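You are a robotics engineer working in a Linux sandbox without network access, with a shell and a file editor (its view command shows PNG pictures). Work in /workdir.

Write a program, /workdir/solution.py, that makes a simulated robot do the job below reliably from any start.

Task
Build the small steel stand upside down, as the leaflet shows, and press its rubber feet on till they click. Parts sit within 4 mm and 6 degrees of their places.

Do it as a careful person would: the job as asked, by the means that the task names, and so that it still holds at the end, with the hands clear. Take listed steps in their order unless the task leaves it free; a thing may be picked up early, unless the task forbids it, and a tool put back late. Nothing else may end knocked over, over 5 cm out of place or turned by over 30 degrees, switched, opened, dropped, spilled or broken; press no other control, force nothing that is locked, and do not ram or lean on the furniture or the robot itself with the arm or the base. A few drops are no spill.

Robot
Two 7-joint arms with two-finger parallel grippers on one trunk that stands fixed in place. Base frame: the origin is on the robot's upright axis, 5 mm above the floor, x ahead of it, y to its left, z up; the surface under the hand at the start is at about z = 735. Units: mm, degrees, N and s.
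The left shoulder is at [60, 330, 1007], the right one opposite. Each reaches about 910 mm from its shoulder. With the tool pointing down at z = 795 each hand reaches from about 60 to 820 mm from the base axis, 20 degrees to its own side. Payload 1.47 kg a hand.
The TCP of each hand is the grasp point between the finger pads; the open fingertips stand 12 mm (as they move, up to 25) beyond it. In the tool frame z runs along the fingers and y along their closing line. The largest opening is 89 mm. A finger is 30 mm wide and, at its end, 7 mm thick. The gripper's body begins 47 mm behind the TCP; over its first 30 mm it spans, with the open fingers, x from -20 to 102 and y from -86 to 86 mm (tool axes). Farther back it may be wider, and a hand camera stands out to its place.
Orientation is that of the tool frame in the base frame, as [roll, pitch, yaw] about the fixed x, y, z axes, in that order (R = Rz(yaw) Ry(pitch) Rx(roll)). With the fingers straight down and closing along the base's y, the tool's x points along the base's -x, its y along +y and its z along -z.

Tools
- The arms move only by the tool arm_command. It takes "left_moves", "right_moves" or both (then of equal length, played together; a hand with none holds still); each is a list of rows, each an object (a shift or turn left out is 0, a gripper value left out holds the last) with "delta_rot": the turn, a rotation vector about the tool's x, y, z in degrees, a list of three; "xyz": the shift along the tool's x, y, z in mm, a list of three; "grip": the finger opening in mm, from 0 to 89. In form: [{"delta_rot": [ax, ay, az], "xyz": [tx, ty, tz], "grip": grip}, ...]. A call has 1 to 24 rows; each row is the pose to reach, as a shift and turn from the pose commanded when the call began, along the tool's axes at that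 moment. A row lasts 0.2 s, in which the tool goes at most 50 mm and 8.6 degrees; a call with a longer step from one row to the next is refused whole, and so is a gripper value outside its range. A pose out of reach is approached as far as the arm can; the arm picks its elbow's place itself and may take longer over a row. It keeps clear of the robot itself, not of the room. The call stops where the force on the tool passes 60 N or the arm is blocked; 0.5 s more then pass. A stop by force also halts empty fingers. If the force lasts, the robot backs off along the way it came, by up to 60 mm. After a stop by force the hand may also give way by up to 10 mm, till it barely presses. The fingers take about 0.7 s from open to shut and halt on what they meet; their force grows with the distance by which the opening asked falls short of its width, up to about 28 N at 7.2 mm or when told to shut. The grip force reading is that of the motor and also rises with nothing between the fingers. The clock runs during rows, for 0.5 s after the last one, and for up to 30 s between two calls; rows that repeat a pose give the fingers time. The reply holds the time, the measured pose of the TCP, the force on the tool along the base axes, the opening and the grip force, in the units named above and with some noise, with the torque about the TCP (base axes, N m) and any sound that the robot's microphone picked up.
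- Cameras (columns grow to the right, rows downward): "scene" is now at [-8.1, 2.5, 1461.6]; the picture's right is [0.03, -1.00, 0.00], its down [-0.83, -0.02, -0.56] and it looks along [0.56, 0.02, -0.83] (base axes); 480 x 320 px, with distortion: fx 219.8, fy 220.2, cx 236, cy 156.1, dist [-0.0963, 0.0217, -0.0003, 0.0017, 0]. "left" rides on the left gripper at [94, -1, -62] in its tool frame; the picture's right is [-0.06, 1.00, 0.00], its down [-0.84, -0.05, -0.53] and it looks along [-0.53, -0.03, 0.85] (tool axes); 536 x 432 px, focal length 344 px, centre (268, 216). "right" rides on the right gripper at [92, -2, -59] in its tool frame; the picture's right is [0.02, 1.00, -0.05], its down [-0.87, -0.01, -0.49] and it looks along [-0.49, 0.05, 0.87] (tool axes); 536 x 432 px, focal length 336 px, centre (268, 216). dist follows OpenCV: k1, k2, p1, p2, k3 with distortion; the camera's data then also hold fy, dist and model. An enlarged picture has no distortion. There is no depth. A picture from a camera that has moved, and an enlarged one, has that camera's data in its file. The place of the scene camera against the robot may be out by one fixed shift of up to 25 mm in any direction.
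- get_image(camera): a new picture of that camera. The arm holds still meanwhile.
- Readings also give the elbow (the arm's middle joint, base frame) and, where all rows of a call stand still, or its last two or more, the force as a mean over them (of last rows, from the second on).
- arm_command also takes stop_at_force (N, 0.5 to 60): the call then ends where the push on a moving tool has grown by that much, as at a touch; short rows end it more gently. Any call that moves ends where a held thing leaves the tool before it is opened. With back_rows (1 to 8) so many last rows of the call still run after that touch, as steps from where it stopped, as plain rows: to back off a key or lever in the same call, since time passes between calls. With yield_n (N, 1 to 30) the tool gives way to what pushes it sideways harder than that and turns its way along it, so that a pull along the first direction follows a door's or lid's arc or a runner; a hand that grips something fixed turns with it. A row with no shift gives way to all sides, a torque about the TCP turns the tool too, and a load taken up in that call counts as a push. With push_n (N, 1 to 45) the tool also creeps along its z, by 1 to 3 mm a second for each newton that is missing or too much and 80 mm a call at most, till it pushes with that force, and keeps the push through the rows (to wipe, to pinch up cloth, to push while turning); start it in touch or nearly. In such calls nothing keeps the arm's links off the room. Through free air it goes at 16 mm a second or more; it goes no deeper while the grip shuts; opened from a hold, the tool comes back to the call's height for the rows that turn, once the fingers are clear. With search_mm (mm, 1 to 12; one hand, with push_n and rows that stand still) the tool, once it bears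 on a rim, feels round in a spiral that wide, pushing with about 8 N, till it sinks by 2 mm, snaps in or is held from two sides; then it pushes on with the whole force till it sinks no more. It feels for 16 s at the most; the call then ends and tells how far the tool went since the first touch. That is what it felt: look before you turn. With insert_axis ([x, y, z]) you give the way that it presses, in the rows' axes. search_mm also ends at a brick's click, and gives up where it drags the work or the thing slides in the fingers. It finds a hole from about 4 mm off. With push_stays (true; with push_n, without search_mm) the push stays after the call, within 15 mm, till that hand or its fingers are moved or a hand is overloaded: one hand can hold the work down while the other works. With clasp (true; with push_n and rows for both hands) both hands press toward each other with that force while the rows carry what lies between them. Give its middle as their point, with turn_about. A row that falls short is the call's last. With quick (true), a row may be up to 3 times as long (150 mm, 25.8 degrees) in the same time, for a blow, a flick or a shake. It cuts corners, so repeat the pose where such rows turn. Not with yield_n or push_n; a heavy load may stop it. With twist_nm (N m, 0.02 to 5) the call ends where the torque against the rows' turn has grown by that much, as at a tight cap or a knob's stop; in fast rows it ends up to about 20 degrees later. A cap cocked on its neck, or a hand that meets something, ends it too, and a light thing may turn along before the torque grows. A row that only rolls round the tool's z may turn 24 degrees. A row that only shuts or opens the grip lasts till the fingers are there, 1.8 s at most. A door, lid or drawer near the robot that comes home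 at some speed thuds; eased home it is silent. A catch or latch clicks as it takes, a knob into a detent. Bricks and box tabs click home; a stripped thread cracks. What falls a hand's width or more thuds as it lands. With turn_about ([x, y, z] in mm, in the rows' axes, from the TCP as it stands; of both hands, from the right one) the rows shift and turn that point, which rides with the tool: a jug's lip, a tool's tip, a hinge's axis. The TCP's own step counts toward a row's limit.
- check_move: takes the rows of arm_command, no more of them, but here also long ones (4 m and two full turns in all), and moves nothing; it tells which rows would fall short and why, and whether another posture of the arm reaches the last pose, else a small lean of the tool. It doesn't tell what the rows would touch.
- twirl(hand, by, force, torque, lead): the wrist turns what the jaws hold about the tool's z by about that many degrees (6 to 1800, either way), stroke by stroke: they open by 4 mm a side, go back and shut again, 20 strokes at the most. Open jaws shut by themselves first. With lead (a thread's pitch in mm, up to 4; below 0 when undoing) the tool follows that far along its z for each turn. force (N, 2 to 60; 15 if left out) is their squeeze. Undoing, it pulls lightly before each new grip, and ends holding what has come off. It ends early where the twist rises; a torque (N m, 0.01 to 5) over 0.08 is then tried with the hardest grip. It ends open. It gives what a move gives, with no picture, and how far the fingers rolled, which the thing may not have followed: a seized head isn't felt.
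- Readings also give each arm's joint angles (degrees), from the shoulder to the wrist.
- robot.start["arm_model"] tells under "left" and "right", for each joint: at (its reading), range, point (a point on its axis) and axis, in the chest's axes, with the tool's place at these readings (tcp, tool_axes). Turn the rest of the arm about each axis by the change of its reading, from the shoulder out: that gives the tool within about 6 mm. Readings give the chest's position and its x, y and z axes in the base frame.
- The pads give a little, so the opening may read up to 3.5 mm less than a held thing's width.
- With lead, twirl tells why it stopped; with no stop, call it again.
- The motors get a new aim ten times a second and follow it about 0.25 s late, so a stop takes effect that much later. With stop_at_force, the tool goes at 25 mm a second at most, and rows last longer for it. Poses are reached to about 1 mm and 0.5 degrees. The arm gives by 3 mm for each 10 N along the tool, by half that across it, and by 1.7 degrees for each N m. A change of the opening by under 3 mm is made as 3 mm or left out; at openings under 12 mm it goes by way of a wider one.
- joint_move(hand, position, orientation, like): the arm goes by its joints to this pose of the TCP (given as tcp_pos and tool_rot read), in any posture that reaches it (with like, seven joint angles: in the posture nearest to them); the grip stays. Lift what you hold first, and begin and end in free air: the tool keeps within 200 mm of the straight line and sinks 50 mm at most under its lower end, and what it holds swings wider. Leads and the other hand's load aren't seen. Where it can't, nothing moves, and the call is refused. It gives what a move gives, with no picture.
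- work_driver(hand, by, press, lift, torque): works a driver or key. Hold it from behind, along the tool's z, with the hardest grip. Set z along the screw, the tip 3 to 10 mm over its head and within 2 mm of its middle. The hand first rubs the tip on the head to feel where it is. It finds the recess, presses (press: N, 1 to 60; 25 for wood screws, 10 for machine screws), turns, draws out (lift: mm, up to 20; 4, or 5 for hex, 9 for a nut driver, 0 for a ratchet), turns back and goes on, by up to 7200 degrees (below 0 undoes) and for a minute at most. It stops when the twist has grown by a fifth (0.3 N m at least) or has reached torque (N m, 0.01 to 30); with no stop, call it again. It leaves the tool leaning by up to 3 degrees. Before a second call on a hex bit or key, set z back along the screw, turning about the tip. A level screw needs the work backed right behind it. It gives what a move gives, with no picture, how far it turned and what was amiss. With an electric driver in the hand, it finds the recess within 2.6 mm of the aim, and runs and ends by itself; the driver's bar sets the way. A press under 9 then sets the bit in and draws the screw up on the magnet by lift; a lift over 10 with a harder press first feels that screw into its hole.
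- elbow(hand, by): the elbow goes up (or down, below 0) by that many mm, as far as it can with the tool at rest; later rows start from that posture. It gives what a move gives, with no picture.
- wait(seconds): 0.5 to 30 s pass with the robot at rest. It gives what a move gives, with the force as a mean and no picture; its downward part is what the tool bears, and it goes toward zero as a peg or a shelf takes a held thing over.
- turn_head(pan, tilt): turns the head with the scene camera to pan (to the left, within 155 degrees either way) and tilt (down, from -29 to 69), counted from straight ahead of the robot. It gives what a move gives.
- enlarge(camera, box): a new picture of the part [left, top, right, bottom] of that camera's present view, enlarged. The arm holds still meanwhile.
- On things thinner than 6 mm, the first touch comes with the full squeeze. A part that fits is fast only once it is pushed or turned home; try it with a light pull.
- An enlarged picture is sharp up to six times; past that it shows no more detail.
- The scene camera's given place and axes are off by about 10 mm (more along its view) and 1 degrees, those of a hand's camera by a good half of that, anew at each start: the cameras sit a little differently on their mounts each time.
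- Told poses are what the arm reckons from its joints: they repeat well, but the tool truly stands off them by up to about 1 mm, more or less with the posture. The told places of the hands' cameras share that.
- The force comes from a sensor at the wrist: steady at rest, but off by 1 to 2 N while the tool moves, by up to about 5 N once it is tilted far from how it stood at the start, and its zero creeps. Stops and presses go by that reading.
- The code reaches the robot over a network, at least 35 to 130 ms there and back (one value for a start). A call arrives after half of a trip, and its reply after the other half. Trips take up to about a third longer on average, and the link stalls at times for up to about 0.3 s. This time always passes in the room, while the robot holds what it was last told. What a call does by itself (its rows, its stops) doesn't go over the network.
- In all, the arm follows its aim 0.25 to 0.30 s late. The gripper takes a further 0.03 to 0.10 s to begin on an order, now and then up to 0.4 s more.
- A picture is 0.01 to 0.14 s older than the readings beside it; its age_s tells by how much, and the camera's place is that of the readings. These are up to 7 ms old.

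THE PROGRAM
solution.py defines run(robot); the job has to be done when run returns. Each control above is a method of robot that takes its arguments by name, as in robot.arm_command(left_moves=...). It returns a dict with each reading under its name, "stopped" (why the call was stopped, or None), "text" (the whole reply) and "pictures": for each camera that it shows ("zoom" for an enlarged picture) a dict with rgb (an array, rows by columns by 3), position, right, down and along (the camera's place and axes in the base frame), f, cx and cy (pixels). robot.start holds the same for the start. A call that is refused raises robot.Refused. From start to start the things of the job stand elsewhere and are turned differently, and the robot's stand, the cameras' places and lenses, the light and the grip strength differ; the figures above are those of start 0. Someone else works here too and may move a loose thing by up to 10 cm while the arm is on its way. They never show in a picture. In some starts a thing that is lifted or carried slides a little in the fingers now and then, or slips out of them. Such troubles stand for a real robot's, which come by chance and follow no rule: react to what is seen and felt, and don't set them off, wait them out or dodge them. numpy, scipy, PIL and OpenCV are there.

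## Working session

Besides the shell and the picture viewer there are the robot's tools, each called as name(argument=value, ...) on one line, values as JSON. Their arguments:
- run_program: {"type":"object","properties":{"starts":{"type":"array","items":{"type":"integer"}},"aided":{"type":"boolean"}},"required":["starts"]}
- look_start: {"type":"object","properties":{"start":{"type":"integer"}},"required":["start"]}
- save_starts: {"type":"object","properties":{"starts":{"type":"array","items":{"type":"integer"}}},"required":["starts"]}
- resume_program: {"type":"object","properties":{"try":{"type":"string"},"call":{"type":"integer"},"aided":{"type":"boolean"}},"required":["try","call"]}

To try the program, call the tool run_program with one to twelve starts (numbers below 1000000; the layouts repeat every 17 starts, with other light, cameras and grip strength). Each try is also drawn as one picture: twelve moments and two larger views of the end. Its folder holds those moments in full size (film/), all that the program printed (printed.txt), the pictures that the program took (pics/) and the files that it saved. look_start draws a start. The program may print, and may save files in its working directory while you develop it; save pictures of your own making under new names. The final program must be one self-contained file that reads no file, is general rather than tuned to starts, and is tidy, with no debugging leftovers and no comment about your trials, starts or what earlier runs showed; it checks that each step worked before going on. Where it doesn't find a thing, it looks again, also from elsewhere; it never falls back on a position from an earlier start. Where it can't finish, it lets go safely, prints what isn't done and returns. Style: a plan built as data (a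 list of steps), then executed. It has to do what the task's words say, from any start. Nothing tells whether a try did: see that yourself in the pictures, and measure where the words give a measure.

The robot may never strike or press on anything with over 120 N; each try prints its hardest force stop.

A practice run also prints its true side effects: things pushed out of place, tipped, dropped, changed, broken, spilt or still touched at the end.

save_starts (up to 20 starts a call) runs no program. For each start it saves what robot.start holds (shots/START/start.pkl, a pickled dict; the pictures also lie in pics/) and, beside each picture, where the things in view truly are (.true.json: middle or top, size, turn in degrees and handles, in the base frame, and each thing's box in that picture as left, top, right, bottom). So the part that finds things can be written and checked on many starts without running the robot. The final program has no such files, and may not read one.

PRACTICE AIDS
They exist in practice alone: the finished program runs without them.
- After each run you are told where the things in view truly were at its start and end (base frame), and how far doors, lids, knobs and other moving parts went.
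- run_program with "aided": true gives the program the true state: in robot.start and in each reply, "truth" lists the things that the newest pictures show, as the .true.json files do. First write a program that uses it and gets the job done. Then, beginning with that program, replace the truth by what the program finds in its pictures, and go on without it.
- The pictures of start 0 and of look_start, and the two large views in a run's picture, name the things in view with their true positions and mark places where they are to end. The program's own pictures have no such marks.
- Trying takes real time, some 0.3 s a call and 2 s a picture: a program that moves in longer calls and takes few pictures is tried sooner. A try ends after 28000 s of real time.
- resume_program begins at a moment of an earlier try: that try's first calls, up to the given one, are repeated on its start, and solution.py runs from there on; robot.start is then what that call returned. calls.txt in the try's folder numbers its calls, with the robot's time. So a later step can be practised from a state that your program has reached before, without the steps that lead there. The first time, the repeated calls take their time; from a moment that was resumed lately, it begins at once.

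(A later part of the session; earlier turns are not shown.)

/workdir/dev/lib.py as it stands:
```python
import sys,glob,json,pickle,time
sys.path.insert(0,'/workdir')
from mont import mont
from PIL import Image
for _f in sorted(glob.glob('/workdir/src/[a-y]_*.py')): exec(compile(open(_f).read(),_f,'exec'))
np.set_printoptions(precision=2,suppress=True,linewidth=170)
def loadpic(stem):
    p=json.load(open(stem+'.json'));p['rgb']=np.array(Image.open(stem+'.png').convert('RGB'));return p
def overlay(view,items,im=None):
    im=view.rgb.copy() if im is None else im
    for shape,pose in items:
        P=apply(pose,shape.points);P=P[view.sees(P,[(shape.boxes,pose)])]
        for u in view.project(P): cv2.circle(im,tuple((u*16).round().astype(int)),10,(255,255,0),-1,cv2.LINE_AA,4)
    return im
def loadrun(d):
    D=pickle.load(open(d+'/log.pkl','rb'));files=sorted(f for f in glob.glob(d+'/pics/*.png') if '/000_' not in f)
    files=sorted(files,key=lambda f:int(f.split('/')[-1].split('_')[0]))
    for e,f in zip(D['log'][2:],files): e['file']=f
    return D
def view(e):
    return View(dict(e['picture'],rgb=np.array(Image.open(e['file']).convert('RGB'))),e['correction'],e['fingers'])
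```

```bash
cd /workdir; cat src/e_plan.py; cat dev/t9.py
```

```text
# ---------------------------------------------------------------------------- choosing grasps

APPROACH = 45.0
Grasp = namedtuple("Grasp", "cost pose width rolls")
Stance = namedtuple("Stance", "cost likeness tool opening")
Carry = namedtuple("Carry", "cost hand grasp pick place", defaults=(np.inf, None, None, None, None))


@functools.lru_cache(None)
def hand_solids(opening):
    return Solids([(hand_boxes(opening), np.eye(4))])


@functools.lru_cache(None)
def grasps(kind, shape):
    """Poses of the tool in a part's axes, best first. The pads' middle is PAD beyond the TCP.

    A rail is best held where the camera sees one of its holes, a leg so that it sees the lower end.
    A rail can also be pinched by one flange; the tool may then come in rolled, as the flange turns
    to lie flat between the pads.
    """
    top, width, options = shape.size[2], 2 * shape.boxes[0, 1, 1], []
    own = Solids([(shape.boxes, np.eye(4))])

    def add(cost, spot, width, rolls=(0,)):
        pose = shift(*spot) @ tool_down(0, lean) @ shift(z=-PAD)
        gaps = hand_solids(round(width) + 2).gaps(own, pose)
        pad = apply(pose, np.mgrid[-14:15:2, 0:1, TIP - 29:TIP:2].reshape(3, -1).T)
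        touching = shape.holds(pad + (0, width / 2 - 0.5, 0)).sum()
        if gaps.min() > 0 and gaps[8:].min() > 6 and touching >= 25:
            options.append(Grasp(cost + min(abs(lean), 90) / 120, pose, width, rolls))

    for lean in range(-30, 41, 10) if "rail" in kind else range(-165, 181, 15):
        hang = (TIP - PAD) * abs(np.cos(np.radians(lean))) + 15 * abs(np.sin(np.radians(lean)))
        if "rail" in kind:
            for aside, cost in (0, 0), (-20, 0.5), (20, 0.8), (-40, 1.0), (-55, 1.4):
                x, cost = max(10, shape.size[0] / 2 - 100) + aside, cost + (lean / 25) ** 2
                add(cost, (x, 0, hang + 2), width)
                add(cost + 0.7, (x, 0, hang + 5), width)
                for s in SIGNS:
                    add(cost + 2, (x, s * (width / 2 - 1.2), hang + 4), 2.4, (0, 15 * s, 30 * s))
        elif kind == "leg":
            for (z, cost), x in itertools.product(((top - 22, 0), (0.45 * top, 1.5), (22, 1.5)), (0, -6, 6, -12, 12)):
                add(cost + abs(x) / 25 + 2.0 * (30 < abs(lean) <= 90), (x, 0, z), width)
        elif kind == "foot" or abs(lean) <= 90:
            deep = top - 10 if kind == "sleeve" else hang + 3.5 if abs(lean) <= 90 else top - hang - 3.5
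            for x, z in itertools.product((0, -9, 9, -15, 15), (0, -7, 3)):
                add((abs(x) + abs(z)) / 25 + 0.6 * (abs(x) > 9), (x, 0, deep + z * np.sign(91 - abs(lean))), width)
    return sorted(options, key=lambda grasp: grasp.cost)


class Room:
    """The space that the hands have among the given bodies, coming straight from above."""

    def __init__(self, bench, bodies, hands):
        self.bench, self.hands = bench, hands
        pillars = [(boxes - [[0, 0, 200 * (pose[2, 2] > 0.999)], [0, 0, 0]], pose) for boxes, pose in bodies]
        robot = [(np.array([block(70, 70, -300, 0)]), shift(*hand.shoulder)) for hand in hands]
        self.things = Solids(pillars + robot)
        table = np.array([block(2000, 2000, -100, bench.board[0, 0, 2])])
        self.ground = Solids([(bench.board, bench.frame), (table, bench.frame)])

    def touches(self, tool, opening):
        return hand_solids(opening).gaps(self.things, tool).min() < 0

    def crowding(self, tool, opening):
        """About 0 where the hand has plenty of room, infinite where it would touch something.

        Reaching out past the board also counts, as other things stand there.
        """
        solids = hand_solids(opening)
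        finger = np.arange(len(solids.half)) < 4
        if (solids.gaps(self.ground, tool) < np.where(finger, 1.0, 8.0)).any():
            return np.inf
        gaps = np.minimum(*(solids.gaps(self.things, tool @ shift(z=-back)) for back in (0, APPROACH)))
        tight = np.clip(np.where(finger, (7 - gaps) / 6, (18 - gaps) / 14), 0, None).max()
        points = apply(tool, corners(hand_boxes(opening)))
        height = points[..., 2] - self.bench.level
        overhang = np.minimum(self.bench.past_board(points) - height / 4, 2 * (TALLEST + 15 - height)).max()
        return 1.5 * tight ** 2 + (max(overhang, 0) / 70) ** 2 if tight < 1 else np.inf

    def stances(self, part, pose, grasp, rolls, spares):
        """For each hand, the best way to meet the part at this pose by this grasp."""
        best = {hand: Stance(np.inf, None, None, None) for hand in self.hands}
        openings = sorted({max(round(grasp.width) + spare, 14) for spare in spares})
        for likeness, roll in itertools.product(part.likenesses, rolls):
            held = grasp.pose @ shift(z=TIP) @ turn(x=-roll) @ shift(z=-TIP)
            tool = pose @ likeness @ held
            strains = {hand: hand.strain(tool) + abs(roll) / 60 for hand in self.hands if tool[2, 2] < 0.05}
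            strains = {hand: strain for hand, strain in strains.items() if strain < best[hand].cost}
            for opening in openings if strains else ():
                crowding = self.crowding(tool, opening) + (openings[-1] - opening) / 25
                for hand, strain in strains.items():
                    if strain + crowding < best[hand].cost:
                        best[hand] = Stance(strain + crowding, likeness, held, opening)
        return best

    def carry(self, part, start, end):
        """The best hand and grasp for taking a part from one pose to another; its cost may be infinite."""
        best = Carry()
        for grasp in grasps(part.kind, part.shape):
            if grasp.cost > best.cost:
                break
            if min((end @ likeness @ grasp.pose)[2, 2] for likeness in part.likenesses) > 0.05:
                continue
            picks = self.stances(part, start, grasp, grasp.rolls, (20, 13, 8))
            if grasp.cost + min(pick.cost for pick in picks.values()) >= best.cost:
                continue
            for hand, place in self.stances(part, end, grasp, (0,), (14, 8)).items():
                failures = sum(tried.hand is hand and angle(tried.grasp.pose[:3, 2], grasp.pose[:3, 2]) < 5
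                               for tried in part.tried)
                cost = grasp.cost + picks[hand].cost + place.cost + 0.7 * failures
                if cost < best.cost:
                    best = Carry(cost, hand, grasp, picks[hand], place)
        return best

    def free_spots(self, part, stance):
        """Poses on the board, well apart, where the part would lie in the clear; the nearest first."""
        bench, spots = self.bench, []
        solid = Solids([(part.shape.hull, np.eye(4))])
        for x, y, yaw in itertools.product(range(-360, 361, 20), range(-140, 101, 20), (0, 90, 180)):
            orientation = turn(z=yaw) @ stance
            half = abs(orientation[:3, :3]) @ part.shape.size / 2
            on_board = (np.abs([x, y]) + half[:2] + 12 < bench.board[0, 1, :2]).all()
            aside = (np.abs([x, y]) - half[:2] - SPAN * bench.scale).max()
            if on_board and aside > 35:
                pose = bench.frame @ shift(x, y, half[2]) @ orientation @ shift(*-part.shape.middle)
                gap = solid.gaps(self.things, pose, 50.0)[0]
                if gap > 14:
                    spots.append((norm(pose[:3, 3] - part.middle) / 15 - gap - min(aside, 130) / 3, pose))
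        apart = []
        for _, pose in sorted(spots, key=lambda spot: spot[0]):
            if all(norm(pose[:3, 3] - other[:3, 3]) > 120 or not np.allclose(pose[:3, :3], other[:3, :3])
                   for other in apart):
                apart.append(pose)
        return apart[:6]

    def way_out(self, part):
        """The best carry that takes a part to any free spot, and that spot."""
        options = [(self.carry(part, part.pose, spot), spot)
                   for stance in stances_of(part.kind)[:1 if part.upright else 2]
                   for spot in self.free_spots(part, stance)]
        return min(options, key=lambda option: option[0].cost - option[1][2, 2], default=(Carry(), None))

    def detour(self, part, end, later):
        """The best way to set a part down elsewhere so that, in the room there is later, it can go to its end.

        Gives the cost, the carry and the pose where it is set down.
        """
        best = np.inf, None, None
        for stance in stances_of(part.kind)[:1 if part.upright else 2]:
            for spot in self.free_spots(part, stance):
                second = later.carry(part, spot, end)
                first = self.carry(part, part.pose, spot) if second.cost < best[0] else Carry()
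                if first.cost + second.cost < best[0]:
                    best = first.cost + second.cost, first, spot
        return best
from lib import *
class Rb: pass
D=loadrun('../runs/017_start17');B=Bench(D['F'],D['s'])
f=[f for f in D['fits'] if 'find' in f][-1]
for k,p,s in f['parts']: q=Part(k,B.shapes[k],p);q.seat=s;B.parts.append(q)
V=[view(D['log'][n]) for n in f['views']];t=time.time();B.find('foot',V,True);p=B.parts[-1];print(p.middle,p.pose[:3,2],time.time()-t)
print({k:len(grasps(k,B.shapes[k])) for k in SEATS})
r=Rb();r.start=pickle.load(open('../shots/17/start.pkl','rb'));H=[Hand(r,'left'),Hand(r,'right')]
def sc(c): return f"{c.cost:.1f} {c.hand.side[0]} l{heading([-c.grasp.pose[2,2],c.grasp.pose[0,2]]):.0f} {(c.grasp.pose@shift(z=PAD))[:3,3].round()}" if c and c.hand else 'NONE'
p.pose=levelled(p.pose,p.middle,9)
if p.pose[2,2]>0:p.pose=p.pose@p.shape.flip
R=Room(B,B.bodies(p),H);S=B.seat('foot',2);t=time.time();print(sc(R.carry(p,p.pose,S)),time.time()-t);d=R.detour(p,S,R);print(d[0],sc(d[1]),sc(R.carry(p,d[2],S)),time.time()-t)
B.parts=[]
for x,y,yaw in (230,-50,0),(230,-50,90),(230,-50,200),(230,-50,270),(-330,-80,150),(0,0,20):
    p=Part('leg',B.shapes['leg'],B.frame@shift(x,y,12)@turn(z=yaw)@turn(y=90)@shift(*-B.shapes['leg'].middle));R=Room(B,B.bodies(p),H);S=B.seat('leg',1 if x>0 else 0);t=time.time();c=R.carry(p,p.pose,S);d=R.detour(p,S,R);print(sc(c),'|',round(d[0],1),sc(d[1]),round(time.time()-t))
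```

```bash
cd /workdir; cat src/f_job.py
```

```text
# ---------------------------------------------------------------------------- the job

IN_FINGERS = [4, 1.5, 4, 0.2, 4, 0.2]
SLID = [1.5, 1.5, 4, 0.01, 0.01, 0.01]
STANDING = [2, 2, 1, 0.7, 0.7, 3]
SEATED = [2, 2, 2, 1, 1, 3]
CLEAR_FIT = 0.4


class Job:
    """The steps of the job. One hand works at a time while the other waits at its own side."""

    def __init__(self, robot):
        self.hands = [Hand(robot, side) for side in ("right", "left")]
        self.hand = self.hands[1]
        self.bench = None
        self.clicked = set()

    def park(self):
        self.hand.travel(shift(*(self.hand.shoulder + (350, 130 * self.hand.sign, 90))) @ tool_down(0))

    def use(self, hand):
        if hand is not self.hand:
            self.park()
            self.hand = hand
        return hand

    def change_cost(self, hand):
        return 0.4 * (hand is not self.hand)

    def room(self, part, more=()):
        return Room(self.bench, [*self.bench.bodies(part), *more], self.hands)

    # Looking

    def find_frame(self):
        """Finds the frame, and uses it to measure the kit's scale and how each camera sits on its hand."""
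        hand, level = self.use(self.hands[0]), TABLE - BOARD[0][2]
        for x, y in (500, -50), (450, -220), (450, 120), (650, -50), (330, -50):
            choices = [(yaw, lean, (30 - lean) / 15) for yaw in range(0, 360, 20) for lean in (30, 15, 0)]
            hand.travel(hand.viewpoint(np.array([x, y, level]), 470, choices)[1])
            found = spot_frame(hand.look(), level)
            if found:
                break
        else:
            raise Trouble("the frame is nowhere to be seen")
        (frame, scale), shape = found, Shape(KIT["frame"], 4.0)
        for hand in self.hands:
            middle, views = frame[:3, 3] + 15 * UP, []
            ahead = heading(middle - self.use(hand).shoulder)
            for around, lean, distance in (125, 0, 350), (60, 30, 450), (0, 15, 310), (-65, -10, 370), (-130, 15, 400):
                choices = [(ahead - hand.sign * around * share, lean + more, abs(more) / 15 + 3 * (1 - share))
                           for share in (1, 0.85, 0.7, 0.5, 0.3) for more in range(-30, 31, 5)]
                hand.travel(hand.viewpoint(middle, distance, choices)[1])
                views.append(hand.look(apply(frame, corners(shape.hull) * scale * 1.12)))
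            frame, scale, hand.correction, support = calibrate(shape, frame, scale, views, 0.04)
            if support < 0.5:
                raise Trouble("the pictures of the frame do not agree")
        self.bench = Bench(frame, scale)
        for hand in self.hands:
            hand.ceiling = self.bench.ceiling

    def look_at(self, point, distance=400, yaws=range(0, 360, 20), leans=(30, 15, 0)):
        """Points whichever camera is handier at a point, from above unless told otherwise."""
        choices = [(yaw, lean, abs(lean - leans[0]) / 15) for yaw in yaws for lean in leans]
        options = {hand: hand.viewpoint(point, distance, choices) for hand in self.hands}
        hand = min(options, key=lambda hand: options[hand][0] + self.change_cost(hand))
        if np.isfinite(options[hand][0]):
            with contextlib.suppress(FellShort):
                self.use(hand).travel(options[hand][1])
        return self.hand

    def find_parts(self, kinds):
        """Looks for the missing parts of these kinds: where a part was last lost, then ever more widely."""
        bench = self.bench
        sweeps = [[apply(bench.frame, (x * self.hand.sign, y, 0))
                   for k, x in enumerate(columns) for y in (rows[::-1] if k % 2 else rows)]
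                  for columns, rows in ((range(-400, 401, 160), (-80, 100)), (range(-480, 481, 160), (-150, 10, 150)))]
        if bench.vacated:
            lost = np.array([*bench.vacated[-1][:2], bench.level])
            sweeps.insert(0, [lost + apply(turn(z=yaw), (70, 0, 0)) for yaw in (60, 180, 300)])
        for sweep in sweeps:
            if set(kinds) & set(bench.missing()):
                views = [self.look_at(point).look() for point in sweep]
                bench.review(views)
                for propped in False, True:
                    for kind in bench.missing():
                        bench.find(kind, views, propped)

    def sight(self, part, views, leeway):
        """Corrects a part's pose by the views; tells whether they show it there."""
        pose, support = best_fit(part.shape, part.pose, views, leeway, 5, self.bench.screens(part))
        if support > CLEAR_FIT:
            part.pose = pose
        return support > CLEAR_FIT

    def inspect(self, part):
        """A close look at a loose part and at what lies round it: is it still there, and which way up?"""
        bench = self.bench
        hand = self.look_at(part.middle, 300)
        missing = bench.missing()
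        bench.review([hand.look()])
        if bench.missing() != missing or part not in bench.parts:
            self.find_parts(set(bench.missing()) - set(missing))
            raise Trouble("a part was not where it had been")
        views = [hand.look(part.outline(10)), *self.side_views(part)]
        if not self.sight(part, views, LOOSE):
            bench.forget(part)
            raise Trouble(f"the {part.kind} was not where it seemed to be")
        as_known, flipped = (evidence(part.shape, pose, views, bench.screens(part))
                             for pose in (part.pose, part.pose @ part.shape.flip))
        if part.kind != "sleeve" and flipped > as_known + 0.03 * part.upright * abs(as_known):
            part.pose = part.pose @ part.shape.flip
            self.sight(part, views, LOOSE)
        part.pose = levelled(part.pose, part.middle, min(5, np.degrees(3.2 / part.shape.radius)))

    def side_views(self, part):
        """Two slanting views from opposite sides; of a part that lies, they show its ends."""
        axis = part.pose[:3, 2] if abs(part.pose[2, 2]) < 0.9 else np.cross(UP, part.middle - self.hand.shoulder)
        return [self.look_at(part.middle, 340, heading(axis) + end + np.arange(-45, 46, 15), (-5, 10))
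                .look(part.outline(10)) for end in (0, 180)]

    def check_seat(self, part, number, distance=4.0):
        """Sees that a part sits in its seat: from where the hand is, else from above, else from the sides."""
        seat, views = self.bench.seat(part.kind, number), [self.hand.look(part.outline(10))]
        for more in (list, lambda: [self.look_at(part.middle, 300).look(part.outline(10))],
                     lambda: self.side_views(part)):
            views += more()
            seen = self.sight(part, views, SEATED)
            if seen and sits(part, seat, distance):
                part.seat = number
                return
        part.seat = None
        if not seen:
            self.bench.forget(part)
        raise Trouble(f"the {part.kind} does not sit in its seat")

    def check_load(self, target=None):
        """Measures how the held part sits in the fingers; gives the last picture.

        With a target, it looks before and after going there, to see the part against two backgrounds.
        A small part is taken not to have turned in the fingers unless that fits clearly better.
        """
        hand, part = self.hand, self.hand.load
        views = [hand.look(part.outline(16))]
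        if target is not None:
            hand.go(target, 10)
            views = [views[0].carried_to(hand.pose), hand.look(part.outline(16))]
        fit = functools.partial(best_fit, HeldShape(part.shape, hand.within), part.pose, views,
                                reach=5, bodies=self.bench.screens(part), axes=hand.pose @ shift(z=PAD), thrift=0.02)
        pose, support = fit(IN_FINGERS)
        if part.shape.radius < 50:
            slid, slid_support = fit(SLID)
            pose = slid if slid_support > support - 0.15 else pose
        if support < CLEAR_FIT:
            raise NotSeen(f"the {part.kind} is not seen in the fingers")
        hand.hold(part, inv(hand.pose) @ pose)
        return views[-1]

    # Handling

    def pick(self, part, carry):
        hand, stance = self.use(carry.hand), carry.pick
        part.tried.append(carry)
        part.pose = part.pose @ stance.likeness
        near = part.pose @ stance.tool @ shift(z=-APPROACH)
        hand.travel(near)
        hand.grip(stance.opening)
        hand.go(near)
        if not self.sight(part, [hand.look(part.outline(10))], [3, 3, 0.5, 0.01, 0.01, 3]):
            self.bench.forget(part)
            raise Trouble(f"the {part.kind} was no longer there")
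        if hand.feel(part.pose @ stance.tool, 5, 6):
            raise Trouble(f"the fingers met something on their way to the {part.kind}")
        hand.grip(0)
        if abs(hand.opening - carry.grasp.width) > 4 or hand.opening < 0.4 * carry.grasp.width:
            raise Trouble(f"the fingers did not close on the {part.kind}")
        x, _, z = (inv(hand.pose) @ part.pose @ stance.tool)[:3, 3]
        hand.hold(part, shift(x, 0, z) @ inv(carry.grasp.pose))
        lift, part.seat = 35 if part.seat is None else 75, None
        if hand.feel(shift(z=lift) @ hand.pose, 5, 15):
            raise Trouble(f"the {part.kind} did not come up freely")

    def let_go(self, opening):
        hand = self.hand
        hand.load = None
        hand.grip(opening)
        hand.go(hand.pose @ shift(z=-APPROACH), 12)

    def set_down(self, spot, stance):
        hand, spot = self.hand, spot @ stance.likeness
        hand.travel(spot @ inv(hand.within))
        with contextlib.suppress(NotSeen):
            self.check_load(shift(z=40) @ spot @ inv(hand.within))
        hand.feel(shift(z=-5) @ spot @ inv(hand.within), 3, 4)
        self.let_go(stance.opening)

    def put_back(self):
        """Sets the held part down on a free spot of the board: flat if the grip allows, else as it hangs."""
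        hand, part = self.hand, self.hand.load
        room, grasp = self.room(part), Grasp(0, inv(hand.within), hand.opening, (0,))
        spots = [spot for stance in stances_of(part.kind) for spot in room.free_spots(part, stance)]
        if not spots:
            raise Trouble(f"there is no place to set the {part.kind} down")
        options = [(spot, room.stances(part, shift(z=5) @ spot, grasp, (0,), (14, 8))[hand]) for spot in spots]
        spot, stance = min(options, key=lambda option: option[1].cost - 3 * option[0][2, 2])
        if np.isfinite(stance.cost):
            self.set_down(spot, stance)
            return
        tool = min((placed(tool_down(heading(spot[:, 1]) + yaw), apply(spot, part.shape.middle))
                    for spot in spots for yaw in (90, -90)), key=hand.strain)
        hand.travel(tool)
        hand.feel(tool, 5, 4)
        self.let_go(hand.opening + 12)

    def move_aside(self, part, carry, spot):
        self.pick(part, carry)
        self.set_down(spot, carry.place)
        part.tried.pop()

    def pairs(self, kind):
        """Shares the free seats among the loose parts so that the arm that is near a part can reach its seat."""
        bench = self.bench
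        parts, free = bench.loose(kind), [n for n in range(len(SEATS[kind])) if n not in bench.seated(kind)]
        costs = np.zeros((len(parts), len(free)))
        for (i, part), (j, number) in itertools.product(enumerate(parts), enumerate(free)):
            shoulder = min((hand.shoulder for hand in self.hands), key=lambda point: norm(point - part.middle))
            seat = bench.seat(kind, number)[:3, 3]
            costs[i, j] = norm(seat - shoulder) ** 2 + 0.2 * norm(seat - part.middle) ** 2
        return [(parts[i], free[j]) for i, j in zip(*linear_sum_assignment(costs))]

    def make_room(self):
        """Moves aside the parts that the growing stand would put out of the hands' reach."""
        bench, stand = self.bench, []
        for kind, seats in SEATS.items():
            for part, number in self.pairs(kind) if stand else ():
                seat = bench.seat(kind, number)
                now, later = (self.room(part, more).carry(part, part.pose, seat).cost for more in ((), stand))
                if later > max(now + 1.5, 3.5):
                    self.inspect(part)
                    cost, carry, spot = self.room(part).detour(part, seat, self.room(part, stand))
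                    if cost < later:
                        self.move_aside(part, carry, spot)
            stand += [(bench.shapes[kind].boxes, bench.seat(kind, number)) for number in range(len(seats))]

    def free(self, part):
        """Moves aside a part that is hemmed in, after what hems it in: its neighbours, or the stand's upper parts."""
        bench, own = self.bench, Solids([part.hull])
        while True:
            close = [other for other in bench.loose() if other is not part and own.gaps(Solids([other.hull]))[0] < 13]
            fitted = [kind for kind in SEATS if bench.seated(kind) and kind != "leg"]
            if fitted and bench.beyond_stand(part.middle) < 45:
                close += bench.seated(fitted[-1]).values()
            for each in [part, *close]:
                carry, spot = self.room(each).way_out(each)
                if carry.hand:
                    self.move_aside(each, carry, spot)
                    break
            else:
                raise Trouble(f"there is no way to grasp the {part.kind}")
            if each is part:
                return

    def fit(self, kind, count):
        """Brings the number of fitted parts of this kind up to count; parts that were taken off go back first."""
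        wanted = {each: len(SEATS[each]) for each in itertools.takewhile(kind.__ne__, SEATS)} | {kind: count}
        detours = 0
        while lacking := [each for each in wanted if len(self.bench.seated(each)) < wanted[each]]:
            detours = 0 if self.advance(lacking[0], 3 + 2 * detours) else detours + 1
            if detours > 4:
                raise Trouble(f"the {lacking[0]} could not be laid ready")

    def advance(self, kind, bearable):
        """Fits the easiest loose part of a kind or, if that is too awkward, lays it ready; tells whether it is fitted."""
        bench = self.bench
        self.find_parts([kind])
        options = [(self.room(part).carry(part, part.pose, bench.seat(kind, number)), part, number)
                   for part, number in self.pairs(kind)]
        if not options:
            raise Trouble(f"no loose {kind} is to be found")
        _, part, number = min(options, key=lambda option: option[0].cost + self.change_cost(option[0].hand)
                              if bench.beyond_stand(option[1].middle) > 30 else 0)
        self.inspect(part)
        seat, room = bench.seat(kind, number), self.room(part)
        carry = room.carry(part, part.pose, seat)
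        if carry.cost > bearable:
            cost, first, spot = room.detour(part, seat, room)
            if cost < carry.cost + 1:
                self.move_aside(part, first, spot)
                return False
        if not carry.hand:
            self.free(part)
            return False
        seat = seat @ carry.place.likeness
        views = self.leg_views(self.use(carry.hand), part, seat, seat @ carry.grasp.pose)
        self.pick(part, carry)
        self.insert(part, number, carry.place, views)
        return True

    def leg_views(self, hand, part, seat, tool):
        """Pictures from two sides of each leg that the part goes on, with the hand turned as it will be then."""
        views = []
        for hole, side in itertools.product(apply(seat, part.holes), () if part.kind == "leg" else SIGNS):
            top = np.array([*hole[:2], self.bench.level + LEG_TOP * self.bench.scale])
            with contextlib.suppress(FellShort):
                hand.travel(hand.peek(top, side, tool))
            views.append(hand.look(top + corners(np.array([block(20, 20, -20, 5)]))))
        return views

    def find_mouths(self, seat, holes, views):
        """The poses of the sockets' mouths or legs' tops that go with the held part's holes."""
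        bench = self.bench
        if self.hand.load.kind == "leg":
            mouth = placed(bench.frame, np.array([*seat[:2, 3], bench.level + SOCKET_TOP * bench.scale]))
            bodies = [part.body for part in bench.parts]
            frame, support = best_fit(bench.shapes["frame"], bench.frame, views, [2, 2, 1, 0.1, 0.1, 0.3], 3.5,
                                      bodies, mouth)
            if support < CLEAR_FIT:
                raise Trouble("the socket is not to be seen")
            return [frame @ inv(bench.frame) @ mouth]
        mouths = []
        for hole in apply(seat, holes):
            leg = min(bench.seated("leg").values(), key=lambda leg: norm(leg.middle - hole))
            top = shift(z=leg.shape.size[2])
            pose, support = best_fit(bench.leg_end, leg.pose, views, STANDING, 3.5, bench.screens(leg), leg.pose @ top)
            if support < CLEAR_FIT:
                raise Trouble("the end of a leg is not to be seen")
            leg.pose = pose
            mouths.append(pose @ top)
        return mouths

    def insert(self, part, number, stance, views):
        """Puts the held part in its seat, lets go and sees that it sits."""
        hand, seat = self.hand, self.bench.seat(part.kind, number) @ stance.likeness
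        try:
            self.lower(part, seat, views)
        except Trouble:
            hand.command([{}] * 3)
            slipped_in = hand.opening < 1 and norm((part.pose - seat)[:2, 3]) < 8
            if not slipped_in:
                raise
            part.pose = seat
        self.let_go(stance.opening)
        self.check_seat(part, number, 9.0 if part.kind == "foot" else 4.0)
        if part.kind == "foot" and hand.heard_click():
            self.clicked.add(number)

    def lower(self, part, seat, views):
        """Takes the held part to its seat, threads it in or on and sets it down."""
        hand, holes = self.hand, part.holes
        hand.sounds.clear()
        for tries, offset in enumerate([(0, 0), (0, 0), (1.2, 0), (-1.2, 0), (0, 1.2), (0, -1.2)]):
            if tries:
                views = self.leg_views(hand, part, seat, seat @ inv(hand.within))
            hand.travel(seat @ inv(hand.within))
            views = views or [hand.look()]
            entering = entries(seat, holes, self.find_mouths(seat, holes, views))[0] @ inv(hand.within)
            hand.go(shift(z=30) @ entering, 15)
            mouths = self.find_mouths(seat, holes, [*views, self.check_load(shift(z=14) @ entering)])
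            if self.room(part).touches(seat @ inv(hand.within), round(hand.opening)):
                raise Trouble(f"the {part.kind} has slid too far in the fingers")
            if self.thread([entry @ shift(*offset) for entry in entries(seat, holes, mouths)], holes):
                break
        else:
            raise Trouble(f"the {part.kind} would not go on")
        end = entries(seat, holes, mouths)[-1]
        end = placed(end, np.array([*np.mean(mouths, 0)[:2, 3], seat[2, 3]]))
        if not hand.feel(shift(z=5) @ end @ inv(hand.within), 5, 12):
            hand.feel(shift(z=-1.5) @ end @ inv(hand.within), 2, 6)
        if part.pose[2, 3] - seat[2, 3] > (9 if part.kind == "foot" else 3.5):
            raise Trouble(f"the {part.kind} stuck above its seat")

    def thread(self, entries, holes):
        """Lowers the held part's holes past the mouths, one after the other; tells whether it went."""
        hand, part = self.hand, self.hand.load
        rubbing = {"foot": 8, "sleeve": 4}.get(part.kind, 2)
        for entry in entries:
            tool = entry @ inv(hand.within)
            hand.line_up(shift(z=3.5) @ tool, apply(hand.within, holes))
            free = hand.force[2]
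            if hand.feel(shift(z=-5) @ tool, 2, rubbing + 3) or hand.force[2] - free > rubbing:
                break
        else:
            self.check_load()
            if apply(part.pose, holes)[:, 2].max() < entries[-1][2, 3] - 2:
                return True
        hand.go(shift(z=12) @ hand.pose, 5)
        return False

    def press(self, number):
        """Presses a foot home with the shut fingertips, a little harder each time, until it clicks."""
        if number in self.clicked:
            return
        foot = self.bench.seated("foot")[number]
        top, room = apply(foot.pose, (0, 0, foot.shape.size[2])), self.room(foot)
        options = []
        for hand, yaw, lean in itertools.product(self.hands, range(0, 360, 30), (0, -8, 8, -16, 16)):
            tool = shift(*top) @ tool_down(yaw, lean) @ shift(x=15 * np.sign(lean), z=-fingertip(0))
            cost = hand.strain(tool) + room.crowding(tool, 0) + abs(lean) / 6 + self.change_cost(hand) / 2
            options.append((cost, hand, tool))
        _, hand, tool = min(options, key=lambda option: option[0])
        self.use(hand).travel(tool)
        hand.grip(0)
        hand.go(shift(z=8) @ tool, 15)
        hand.sounds.clear()
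        free = hand.force[2]
        if not hand.feel(shift(z=-10) @ tool, 3, 6):
            raise Trouble("the fingertips did not meet the foot")
        for _ in range(14):
            lacking = 51 - (hand.force[2] - free)
            if hand.heard_click() or lacking < 2:
                break
            if hand.follow(hand.path(shift(z=hand.pose[2, 3] - tool[2, 3] - min(3.0, lacking / 6)) @ tool, 2)):
                break
        hand.command([{"xyz": (hand.pose[2, :3] * up).tolist()} for up in range(8, 49, 8)])
        if not hand.heard_click():
            raise Trouble("a foot did not click")
        self.clicked.add(number)

    def recover(self):
        """Frees the hand after a mishap: what it still holds is set down, what it has lost is looked for."""
        hand, part = self.hand, self.hand.load
        hand.command([{}] * 3)
        if part and hand.opening < 1:
            hand.load = None
            self.bench.forget(part)
        if hand.load:
            hand.feel(shift(z=min(hand.lifted(hand.pose)[2, 3] - hand.pose[2, 3], 70)) @ hand.pose, 5, 20)
            self.put_back()
        elif hand.squeezing:
            hand.grip(hand.opening + 12)
        hand.rise()

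    def withdraw(self):
        self.recover()
        self.park()


def entries(seat, holes, mouths):
    """For each hole, the part's pose as that hole reaches its mouth; a rail goes on one end first."""
    if len(holes) == 1:
        yaw = (heading(mouths[0][:, 0]) - heading(seat[:, 0]) + 45) % 90 - 45
        return [placed(turn(z=yaw) @ seat, mouths[0][:3, 3])]
    first, second = (mouth[:3, 3] for mouth in mouths)
    level = turn(z=heading(first - second))
    dip = turn(y=np.degrees(8.5 / norm(first - second)))
    return [shift(*first) @ level @ dip @ shift(*-holes[0]), shift(*second) @ level @ shift(*-holes[1])]


def sits(part, seat, distance):
    """Whether a part is within that distance, and 6 degrees, of a seat."""
    off = norm(part.middle - apply(seat, part.shape.middle))
    return off < distance and min(norm(turn_of(inv(seat @ each) @ part.pose)) for each in part.likenesses) < 6


TRIES = 7
PLAN = [
    ("find the frame", Job.find_frame),
    ("find the parts", Job.find_parts, list(SEATS)),
    ("make room for the stand", Job.make_room),
    *[(f"fit {kind} {n + 1}", Job.fit, kind, n + 1) for kind, seats in SEATS.items() for n in range(len(seats))],
    *[(f"press foot {n + 1} till it clicks", Job.press, n) for n in range(len(SEATS["foot"]))],
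    ("take the hands away", Job.withdraw),
]


def attempt(job, refusal, name, step, *arguments):
    """Carries out one step of the plan, trying again after a mishap; tells whether it is done."""
    for tries in range(TRIES):
        try:
            if tries:
                job.recover()
            step(job, *arguments)
            return True
        except (Trouble, refusal) as trouble:
            print(f"{name}: {trouble}")
    return False


def run(robot):
    job = Job(robot)
    for done, step in enumerate(PLAN):
        if not attempt(job, robot.Refused, *step):
            attempt(job, robot.Refused, "let go", Job.withdraw)
            print("Not done:", "; ".join(name for name, *_ in PLAN[done:]))
            return
    print("The stand is built and its feet are pressed on.")
```

```bash
cd /workdir; cat src/c_bench.py src/d_hand.py
```

```text
# ---------------------------------------------------------------------------- the bench

TALLEST = 265.0
FLAT = [4, 4, 2, 0.7, 0.7, 5]
LOOSE = [4, 4, 3, 6, 6, 6]


class Part:
    """One part of the kit; its likenesses are the turns that leave it looking the same."""

    def __init__(self, kind, shape, pose):
        self.kind, self.shape, self.pose = kind, shape, pose
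        self.seat, self.tried = None, []
        turns = [turn(z=yaw) for yaw in range(0, 360, 180 if "rail" in kind else 90)]
        self.likenesses = turns + [shape.flip @ each for each in turns if kind == "sleeve"]

    @property
    def middle(self):
        return apply(self.pose, self.shape.middle)

    @property
    def body(self):
        return self.shape.boxes, self.pose

    @property
    def hull(self):
        return self.shape.hull, self.pose

    @property
    def holes(self):
        """The points of its underside that go over a leg or, of a leg, into a socket."""
        reach = (self.shape.size[0] - self.shape.size[1]) / 2
        return np.array([(x, 0, 0) for x in ((reach, -reach) if reach else (0,))])

    @property
    def upright(self):
        return angle(self.pose[:3, 2], UP) < 4

    def outline(self, margin):
        return apply(self.pose, corners(self.shape.hull + [[-margin], [margin]]))


class Bench:
    """What is known of the board, the frame on it and the parts."""

    CELL = 3.0

    def __init__(self, frame, scale):
        self.frame, self.scale, self.level = frame, scale, frame[2, 3]
        self.shapes = {kind: Shape(np.array(boxes) * scale, 2.5 if kind in ("sleeve", "foot") else 4.0)
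                       for kind, boxes in KIT.items()}
        self.leg_end = Shape(self.shapes["leg"].boxes, 1.5, above=self.shapes["leg"].size[2] - 12)
        self.board = np.array([BOARD]) * scale
        self.fixtures = [(np.array(boxes) * scale, frame) for boxes in (KIT["frame"], HOLDERS, CHOCKS)]
        self.parts, self.vacated = [], []
        x, y = np.meshgrid(np.arange(-660, 661, self.CELL), np.arange(-390, 391, self.CELL), indexing="ij")
        self.grid = apply(frame, np.stack([x, y, 0 * x], -1))

    def seat(self, kind, number):
        *place, yaw = SEATS[kind][number]
        return self.frame @ shift(*np.array(place) * self.scale) @ turn(z=yaw)

    def loose(self, kind=None):
        return [part for part in self.parts if part.seat is None and kind in (None, part.kind)]

    def seated(self, kind):
        return {part.seat: part for part in self.parts if part.kind == kind and part.seat is not None}

    def missing(self):
        return [kind for kind in COLOUR if sum(part.kind == kind for part in self.parts) < len(SEATS[kind])]

    def forget(self, part):
        self.parts.remove(part)
        self.vacated.append(part.middle)

    def bodies(self, without=None):
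        return self.fixtures + [part.body for part in self.parts if part is not without]

    def screens(self, without=None):
        return self.bodies(without) + [(self.board - (0, 0, 1.5), self.frame)]

    def beyond_board(self, points):
        """How far points lie outside the board's ends and outside its sides."""
        return abs(apply(inv(self.frame), points)[..., :2]) - self.board[0, 1, :2]

    def beyond_stand(self, point):
        """How far a point lies outside the rectangle of the legs."""
        return (abs(apply(inv(self.frame), point)[:2]) - SPAN * self.scale).max()

    def past_board(self, points):
        """How far points reach out over the board's far side or its ends, where other things stand."""
        x, y, _ = apply(inv(self.frame), points).T
        return np.maximum(abs(x) - self.board[0, 1, 0] - 30, y - self.board[0, 1, 1]).T

    def ceiling(self, points):
        """The heights above which nothing is in the way."""
        return self.level + np.interp(self.past_board(points), (-25, 10), (LEG_TOP * self.scale + 45, TALLEST))

    def unlikely(self, points):
        """A handicap for finds that lie far from the board."""
        return np.clip(self.beyond_board(points).max(-1) - 70, 0, None) / 500

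    def ground(self, points):
        """The height of the board or the table under the points."""
        return self.level + self.board[0, 0, 2] * (self.beyond_board(points).max(-1) > -2)

    def relief(self):
        """Like ground, but with the fixtures and the loose parts on it."""
        heights = self.ground(self.grid)

        def cells(points):
            index = (points - self.grid[0, 0]) @ self.frame[:3, :2] / self.CELL
            return np.clip(index.round().astype(np.int32), 0, np.array(heights.shape, np.int32) - 1)

        for boxes, pose in self.fixtures + [part.body for part in self.loose()]:
            for points in apply(pose, corners(boxes)):
                under = cv2.fillConvexPoly(np.zeros(heights.shape, np.uint8), cv2.convexHull(cells(points)[:, [1, 0]]), 1)
                heights = np.maximum(heights, under * points[:, 2].max())
        return lambda points: heights[tuple(cells(points).T)].T

    @staticmethod
    def rested(shape, orientation, places, ground):
        """Where the shape's middle comes to lie when it is lowered at each of the places."""
        edge = apply(orientation, shape.points[::3] - shape.middle)
        height = (ground(places[:, None] + edge) - edge[:, 2]).max(1)
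        return np.column_stack([places[:, :2], height])

    def patches(self, kind, views, covered):
        """Spots where a part may lie, best first, as (merit, place, yaw, stance).

        Most parts are told by their colour; sleeves mirror the board, and are told by their outline.
        """
        shape, spots = self.shapes[kind], []
        for stance in stances_of(kind):
            size = abs(stance[:3, :3] @ shape.size)
            plane = self.grid + UP * max(size[2] / 2 - 4, size[2] - 8 - size[2] / 10)
            total, count = np.zeros(plane.shape[:2]), np.full(plane.shape[:2], 0.3)
            for view, mask in zip(views, covered):
                cue = view.colours[COLOUR[kind]]
                if kind == "sleeve":
                    cue = view.rectangles(size[:2] / view.pixel_size(view.on_plane(view.centre, plane[0, 0, 2])), mask)
                pixels = view.project(plane)
                seen = view.covers(pixels) * sample((~mask).astype(np.float32), pixels)
                total += seen * sample(cue, pixels)
                count += seen
            cells = int((norm(size[:2]) / 2 + 15) / self.CELL)
            around = np.mgrid[-cells:cells + 1, -cells:cells + 1].transpose(1, 2, 0) * self.CELL
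            yaws, merits = np.arange(0, 180, 3 if size[0] > 100 else 30), []
            for yaw in yaws:
                outside = (abs(around @ turn(z=yaw)[:2, :2]) - size[:2] / 2).max(-1)
                inside, beside = outside < 0, (outside > 4) & (outside < 12)
                merits.append(cv2.filter2D((total / count).astype(np.float32), -1,
                                           inside / inside.sum() - 0.8 * beside / beside.sum()))
            merit, best_yaw = np.max(merits, 0), yaws[np.argmax(merits, 0)]
            merit -= self.unlikely(self.grid).astype(np.float32)
            peaks = (merit > 0.25) & (merit >= cv2.dilate(merit, np.ones((11, 11), np.uint8)))
            spots += [(m, place, yaw + heading(self.frame[:, 0]), stance)
                      for m, place, yaw in zip(merit[peaks], self.grid[peaks], best_yaw[peaks])]
        return sorted(spots, key=lambda spot: -spot[0])

    def match(self, kind, views, covered, place, yaw, stance):
        """The best fit of a part that rests near a spot, flat or tipped over the board's edge."""
        shape = self.shapes[kind]
        length, width, _ = abs(stance[:3, :3] @ shape.size)
        yaws = yaw + (np.arange(-3, 4, 1.5) if length > 100 else np.arange(0, 90 if length == width else 180, 9))
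        beyond = self.beyond_board(place)
        tilts = [0]
        if abs(beyond.max()) < 0.6 * length:
            tilts += [5, 10, 20, 30] if length > 100 else [20, 38]
        outward = self.frame[:3, beyond.argmax()]
        hinge = np.cross(UP, outward) * np.sign(outward @ (place - self.frame[:3, 3]))
        turns = np.array([turn(*hinge * tilt) @ turn(z=each) @ stance for tilt in tilts for each in yaws])
        places = place + np.mgrid[-12:13:3, -12:13:3, 0:1].reshape(3, -1).T
        return self.settle(shape, views, covered, turns, places, self.ground, LOOSE if len(tilts) > 1 else FLAT)

    def match_propped(self, kind, views, covered, place, yaw, stance):
        """The best fit of a part that lies anyhow near a spot, propped on other things."""
        shape, ground = self.shapes[kind], self.relief()
        if abs(stance[:3, :3] @ shape.size)[0] > 100:
            yaws, pitches, along = yaw + np.arange(-4, 5, 2), range(-24, 25, 4), 30
        else:
            yaws, pitches, along = yaw + np.arange(0, 180, 10), range(-40, 41, 20), 15
        places = place + apply(turn(z=yaw), np.mgrid[-along:along + 1:3, -15:16:3, 0:1].reshape(3, -1).T)
        fits = []
        for roll in np.arange(0, 360, 22.5) if "rail" in kind else range(-30, 46, 15):
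            turns = np.array([turn(z=each) @ turn(y=pitch) @ turn(x=roll) @ stance for each in yaws for pitch in pitches])
            fits.append(self.settle(shape, views, covered, turns, places, ground, LOOSE))
        return max(fits, key=lambda fit: fit[1])

    def settle(self, shape, views, covered, turns, places, ground, leeway):
        """Tries the shape at rest in each turn at each place; gives the best pose, refined, and its support."""
        middles, place = np.array([self.rested(shape, each, places, ground) for each in turns]), places.mean(0)
        near = [k for k, view in enumerate(views)
                if view.covers(view.project(place), -shape.radius / view.pixel_size(place))]
        views, covered = [views[k] for k in near], [covered[k] for k in near]
        return refine(shape, scan(shape, turns, middles, views, covered, 3.0), views, leeway, 3.5, self.screens())

    def colour_share(self, part, views, covered):
        masks = [view.silhouette([part.body]) & ~mask for view, mask in zip(views, covered)]
        likeness = np.concatenate([view.colours[COLOUR[part.kind]][mask] for view, mask in zip(views, masks)])
        return likeness.sum() / (len(likeness) + 100)

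    def find(self, kind, views, propped):
        """Takes note of the parts of this kind that the views show and that are not known yet."""
        covered = [view.silhouette([*self.bodies(), view.fingers], 2) for view in views]
        finds = []
        for merit, *spot in self.patches(kind, views, covered)[:6 if propped else 30]:
            pose, support = self.match(kind, views, covered, *spot)
            if propped:
                other, other_support = self.match_propped(kind, views, covered, *spot)
                if other_support - 0.08 > support:
                    pose, support = other, other_support - 0.08
            part = Part(kind, self.shapes[kind], pose)
            support -= 0.1 * sum(norm(place - part.middle) < 10 for place in self.vacated[-3:])
            clear = support > (0.33 if propped else 0.45) and support + merit > 0.85
            if clear and self.colour_share(part, views, covered) > 0.55:
                finds.append((support + merit / 2, part))
        for _, part in sorted(finds, key=lambda find: -find[0]):
            others = Solids(self.fixtures[:1] + [other.hull for other in self.parts])
            if kind in self.missing() and Solids([part.hull]).gaps(others)[0] > -6:
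                self.parts.append(part)

    def review(self, views):
        """Forgets the loose parts that the views show to be gone."""
        for part in self.loose():
            edge, screens = apply(part.pose, part.shape.sketch[0]), self.screens(part)
            showing = [view for view in views if view.sees(edge, screens).mean() > 0.7]
            if showing and refine(part.shape, part.pose, showing, FLAT, 3.5, screens)[1] < 0.25:
                self.forget(part)


# ---------------------------------------------------------------------------- the hands

PAD, TIP = 13.0, 25.0
TABLE = 735.0


class Trouble(Exception):
    """A step did not go as it should."""


class FellShort(Trouble):
    """The arm did not get all the way."""


class NotSeen(Trouble):
    """The pictures don't show the part in the fingers."""


def fingertip(opening):
    """How far the fingertips stand beyond the TCP: they swing on links 55 mm long."""
    return np.sqrt(55.0 ** 2 - (opening / 2 - 9) ** 2) - 30


def hand_boxes(opening):
    """The hand in the tool's axes; the first two boxes are the fingertips."""
    half, tip = opening / 2, fingertip(opening)
    fingers = [box(-15, 15, s * half, s * (half + thick), tip - back, tip - front)
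               for thick, front, back in ((7, 0, 13), (12, 13, 42), (30, 42, 62), (45, 62, 100)) for s in SIGNS]
    body = [block(20, 50, -77, -47), block(38, 52, -150, -77), box(-58, -38, -18, 18, -118, -78),
            block(46, 50, -300, -150)]
    camera = [box(68, 115, -17, 17, -95, -52), box(38, 105, -8, 8, -122, -85)]
    return np.array(fingers + body + camera)


class HeldShape(Shape):
    """A shape between the pads. Its edges that touch them can't be told from theirs, and are left out."""

    def __init__(self, shape, within):
        super().__init__(shape.boxes, np.clip(shape.radius / 25, 1.2, 2.5))
        x, _, z = apply(within, self.points).T
        free = (abs(x) > 16) | (z > TIP + 0.5) | (abs(self.points[:, 1]) < self.boxes[0, 1, 1] - 0.1)
        self.points, self.ways = self.points[free], self.ways[free]

    @staticmethod
    def support(hits, tries):
        """Often only one direction of edge is in view, so all of them count."""
        weights = 1 / np.sqrt(tries + 1)
        return hits @ weights / (tries @ weights + 0.5)


def swing(pose):
    """The turn that takes straight down to the tool's z, and the yaw that is left after it."""
    tilt = unit(np.cross(-UP, pose[:3, 2])) * angle(-UP, pose[:3, 2])
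    return tilt, heading((turn(*-tilt) @ pose)[:, 0])


class Hand:
    """One arm with its gripper and camera. Every move starts from the measured pose."""

    def __init__(self, robot, side):
        self.robot, self.side = robot, side
        self.sign = 1 if side == "left" else -1
        self.sounds = []
        self.ceiling = lambda points: TABLE + TALLEST + 20
        self.load, self.within = None, None
        joints = np.array(robot.start["arm_model"][side]["point"])
        self.shoulder = robot.start["chest position"] + joints[1]
        self.upper_arm, self.forearm = norm(joints[3] - joints[1]), norm(joints[4] - joints[3])
        self.read(robot.start)
        self.correction = np.eye(4)
        self.lens = View(robot.start["pictures"][side], self.correction, None)
        self.told_mount = inv(self.pose) @ self.lens.told

    @property
    def mount(self):
        return self.told_mount @ self.correction

    def read(self, reply):
        self.pose = shift(*reply[f"{self.side}_tcp_pos"])
        self.pose[:3, :3] = Rotation.from_euler("xyz", reply[f"{self.side}_tool_rot"], degrees=True).as_matrix()
        self.opening = reply[f"{self.side}_opening"]
        self.squeezing = reply[f"{self.side}_grasp_force"] > 8 or self.opening < 5
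        self.force = np.array(reply[f"{self.side}_wrist_force"])
        self.elbow = np.array(reply[f"{self.side}_elbow"])
        self.roll = self.sign * reply[f"{self.side}_joint angles"][6]
        self.sounds += [line for line in reply["text"].splitlines() if line.startswith("heard")]
        if self.load:
            self.load.pose = self.pose @ self.within

    def heard_click(self):
        return any("snap" in sound or "click" in sound for sound in self.sounds)

    def hold(self, part, within):
        self.load, self.within = part, within
        part.pose = self.pose @ within

    def command(self, rows, **options):
        reply = self.robot.arm_command(**{f"{self.side}_moves": rows}, **options)
        self.read(reply)
        return reply["stopped"]

    def posture(self, pose):
        """With the elbow up: the wrist's place and the angles of its joints (twist, bend, roll)."""
        z = pose[:3, 2]
        offset = unit((pose[:3, 3] - self.shoulder) * (1, 1, 0))
        for _ in range(3):
            wrist = pose[:3, 3] - 247 * z - 76 * offset
            out = wrist - self.shoulder
            cosine = (out @ out + self.forearm ** 2 - self.upper_arm ** 2) / (2 * norm(out) * self.forearm)
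            slope = np.arcsin(out[2] / norm(out)) - np.arccos(np.clip(cosine, -1, 1)) - np.radians(12.7)
            forearm = unit(out * (1, 1, 0)) * np.cos(slope) + UP * np.sin(slope)
            offset = unit(forearm - (forearm @ z) * z)
        twist = angle(np.cross(forearm, z), np.cross(UP, out))
        return wrist, twist, angle(forearm, z), heading(offset @ pose[:3, :2])

    def strain(self, pose):
        """How awkward a pose is: about 0 if easy, infinite if out of range or too near the waiting hand."""
        wrist, twist, bend, roll = self.posture(pose)
        reach = norm(wrist - self.shoulder)
        across = (-self.sign * apply(pose, [(0, 0, 0), (50, 0, -75), (0, 0, -290)])[:, 1]).max()
        shares = np.clip([(reach - 540) / 95, (370 - reach) / 190, (40 - bend) / 24, (bend - 115) / 35,
                          (twist - 50) / 65, (abs(roll) - 70) / 85, (self.sign * wrist[1] - 460) / 120,
                          (across - 50) / 170], 0, None)
        return shares @ shares if shares.max() < 1 else np.inf

    def yaw_change(self, target):
        """The turn to the target, the way round that the last joint allows."""
        yaws = []
        for pose, roll in (self.pose, self.roll), (target, self.posture(target)[3]):
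            near = heading(pose[:3, 3] - self.shoulder) + roll
            yaws.append(near + (swing(pose)[1] - near + 180) % 360 - 180)
        return yaws[1] - yaws[0]

    def path(self, target, stride):
        (tilt, yaw), start = swing(self.pose), self.pose[:3, 3]
        way, tilting, yawing = target[:3, 3] - start, swing(target)[0] - tilt, self.yaw_change(target)
        count = int(max(norm(way) / stride, (norm(tilting) + abs(yawing)) / 7.5)) + 1
        return [shift(*(start + u * way)) @ turn(*(tilt + u * tilting)) @ tool_down(yaw + u * yawing)
                for u in np.arange(1, count + 1) / count]

    def follow(self, path, **options):
        steps = [inv(self.pose) @ pose for pose in path]
        return self.command([{"xyz": step[:3, 3].tolist(), "delta_rot": turn_of(step).tolist()} for step in steps],
                            **options)

    def go(self, target, stride=40.0, high=False):
        """A straight move through free air that has to arrive; the elbow is kept from swinging out."""
        arrivals = 0
        for _ in range(30):
            if self.sign * (self.elbow - self.shoulder)[1] > 185:
                self.read(self.robot.elbow(hand=self.side, by=120))
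            path = [self.lifted(pose) if high else pose for pose in self.path(target, stride)]
            folded = any(norm(self.posture(pose)[0] - self.shoulder) < 350 for pose in path)
            rows = 3 if folded and high else 23
            arrivals += len(path) <= rows
            stopped = self.follow((path + [target])[:rows + 1])
            if stopped:
                raise Trouble(f"the {self.side} arm {stopped}")
            if arrivals and self.near(target, 4):
                return
            if arrivals > 2:
                break
        raise FellShort(f"the {self.side} arm fell short of its aim")

    def lifted(self, pose):
        """The pose raised until the hand and its load pass over everything on the board."""
        points = apply(pose, corners(hand_boxes(30)))
        if self.load:
            points = np.vstack([points, apply(pose @ self.within, corners(self.load.shape.hull))])
        return shift(z=max((self.ceiling(points) - points[..., 2]).max(), 0)) @ pose

    def above(self, pose):
        """The pose lifted, and tipped outward or inward if the arm needs that to get there."""
        pivot = apply(pose @ self.within, self.load.shape.middle) if self.load else pose[:3, 3]
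        hinge = unit(np.cross(pivot - self.shoulder, UP))
        poses = {tip: self.lifted(shift(*pivot) @ turn(*hinge * tip) @ shift(*-pivot) @ pose)
                 for tip in (0, 6, -6, 12, -12, 20, -20, 30, -30)}
        return poses[min(poses, key=lambda tip: self.strain(poses[tip]) + abs(tip) / 8)]

    def rise(self):
        if not self.near(self.lifted(self.pose), 5):
            self.go(self.above(self.pose))

    def travel(self, target):
        """Goes up, and then across to above the target."""
        self.rise()
        self.go(self.above(target), high=True)

    def near(self, target, distance):
        return norm(self.pose[:3, 3] - target[:3, 3]) < distance and norm(turn_of(inv(self.pose) @ target)) < 2

    def feel(self, target, stride, force):
        """A slow straight move that ends at a touch; tells whether there was one."""
        path = self.path(target, max(stride, norm(target[:3, 3] - self.pose[:3, 3]) / 21))
        return bool(self.follow((path + [target])[:24], stop_at_force=force))

    def line_up(self, target, points):
        """Comes down on the target until the given points, in the tool's axes, are right above their aims.

        The joints stick in tiny moves, so each new try starts from higher up.
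        """
        for rise in 0, 6, 10, 8:
            if rise:
                self.follow([shift(z=rise) @ target] * 2)
            self.follow(self.path(target, 3)[:23] + [target])
            if norm((apply(self.pose, points) - apply(target, points))[:, :2], axis=1).max() < 0.55:
                return

    def grip(self, opening):
        self.command([{"grip": float(opening)}])

    def look(self, points=None):
        """A picture: the whole view, or the part round the given points enlarged."""
        if points is None:
            picture = self.robot.get_image(camera=self.side)["pictures"][self.side]
        else:
            size = self.lens.size
            pixels = np.clip(self.lens.project(points, self.pose @ self.mount).reshape(-1, 2), 0, size)
            half = size / 2 * np.clip((np.ptp(pixels, axis=0) / size).max(), 1 / 6, 0.98)
            middle = np.clip((pixels.min(0) + pixels.max(0)) / 2, half, size - half)
            part = [int(round(edge)) for edge in (*(middle - half), *(middle + half))]
            picture = self.robot.enlarge(camera=self.side, box=part)["pictures"]["zoom"]
        fingers = hand_boxes(self.opening + 1.5)[:6] + [[-1, 0, 0], [1, 0, 1]]
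        return View(picture, self.correction, (fingers, self.pose))

    def viewpoint(self, point, distance, choices):
        """The easiest of the (yaw, lean, cost) choices for pointing the camera at a point, as (cost, pose)."""
        options = []
        for yaw, lean, cost in choices:
            ahead = tool_down(yaw, lean) @ self.mount @ shift(z=distance)
            pose = self.lifted(shift(*(point - ahead[:3, 3])) @ tool_down(yaw, lean))
            options.append((cost + self.strain(pose) + abs(self.yaw_change(pose)) / 400, pose))
        return min(options, key=lambda option: option[0])

    def peek(self, point, side, tool):
        """A pose, turned as the given one, from which the camera sees a point past one side of the load."""
        tool = self.lifted(tool)
        camera = tool @ self.mount
        ray = min((camera[:3, :3] @ unit(np.array([0.36 * side, down, 1])) for down in (-0.3, 0.05)),
                  key=lambda ray: ray[2])
        return shift(*(point + ray * (camera[2, 3] - point[2]) / ray[2] - camera[:3, 3])) @ tool
```

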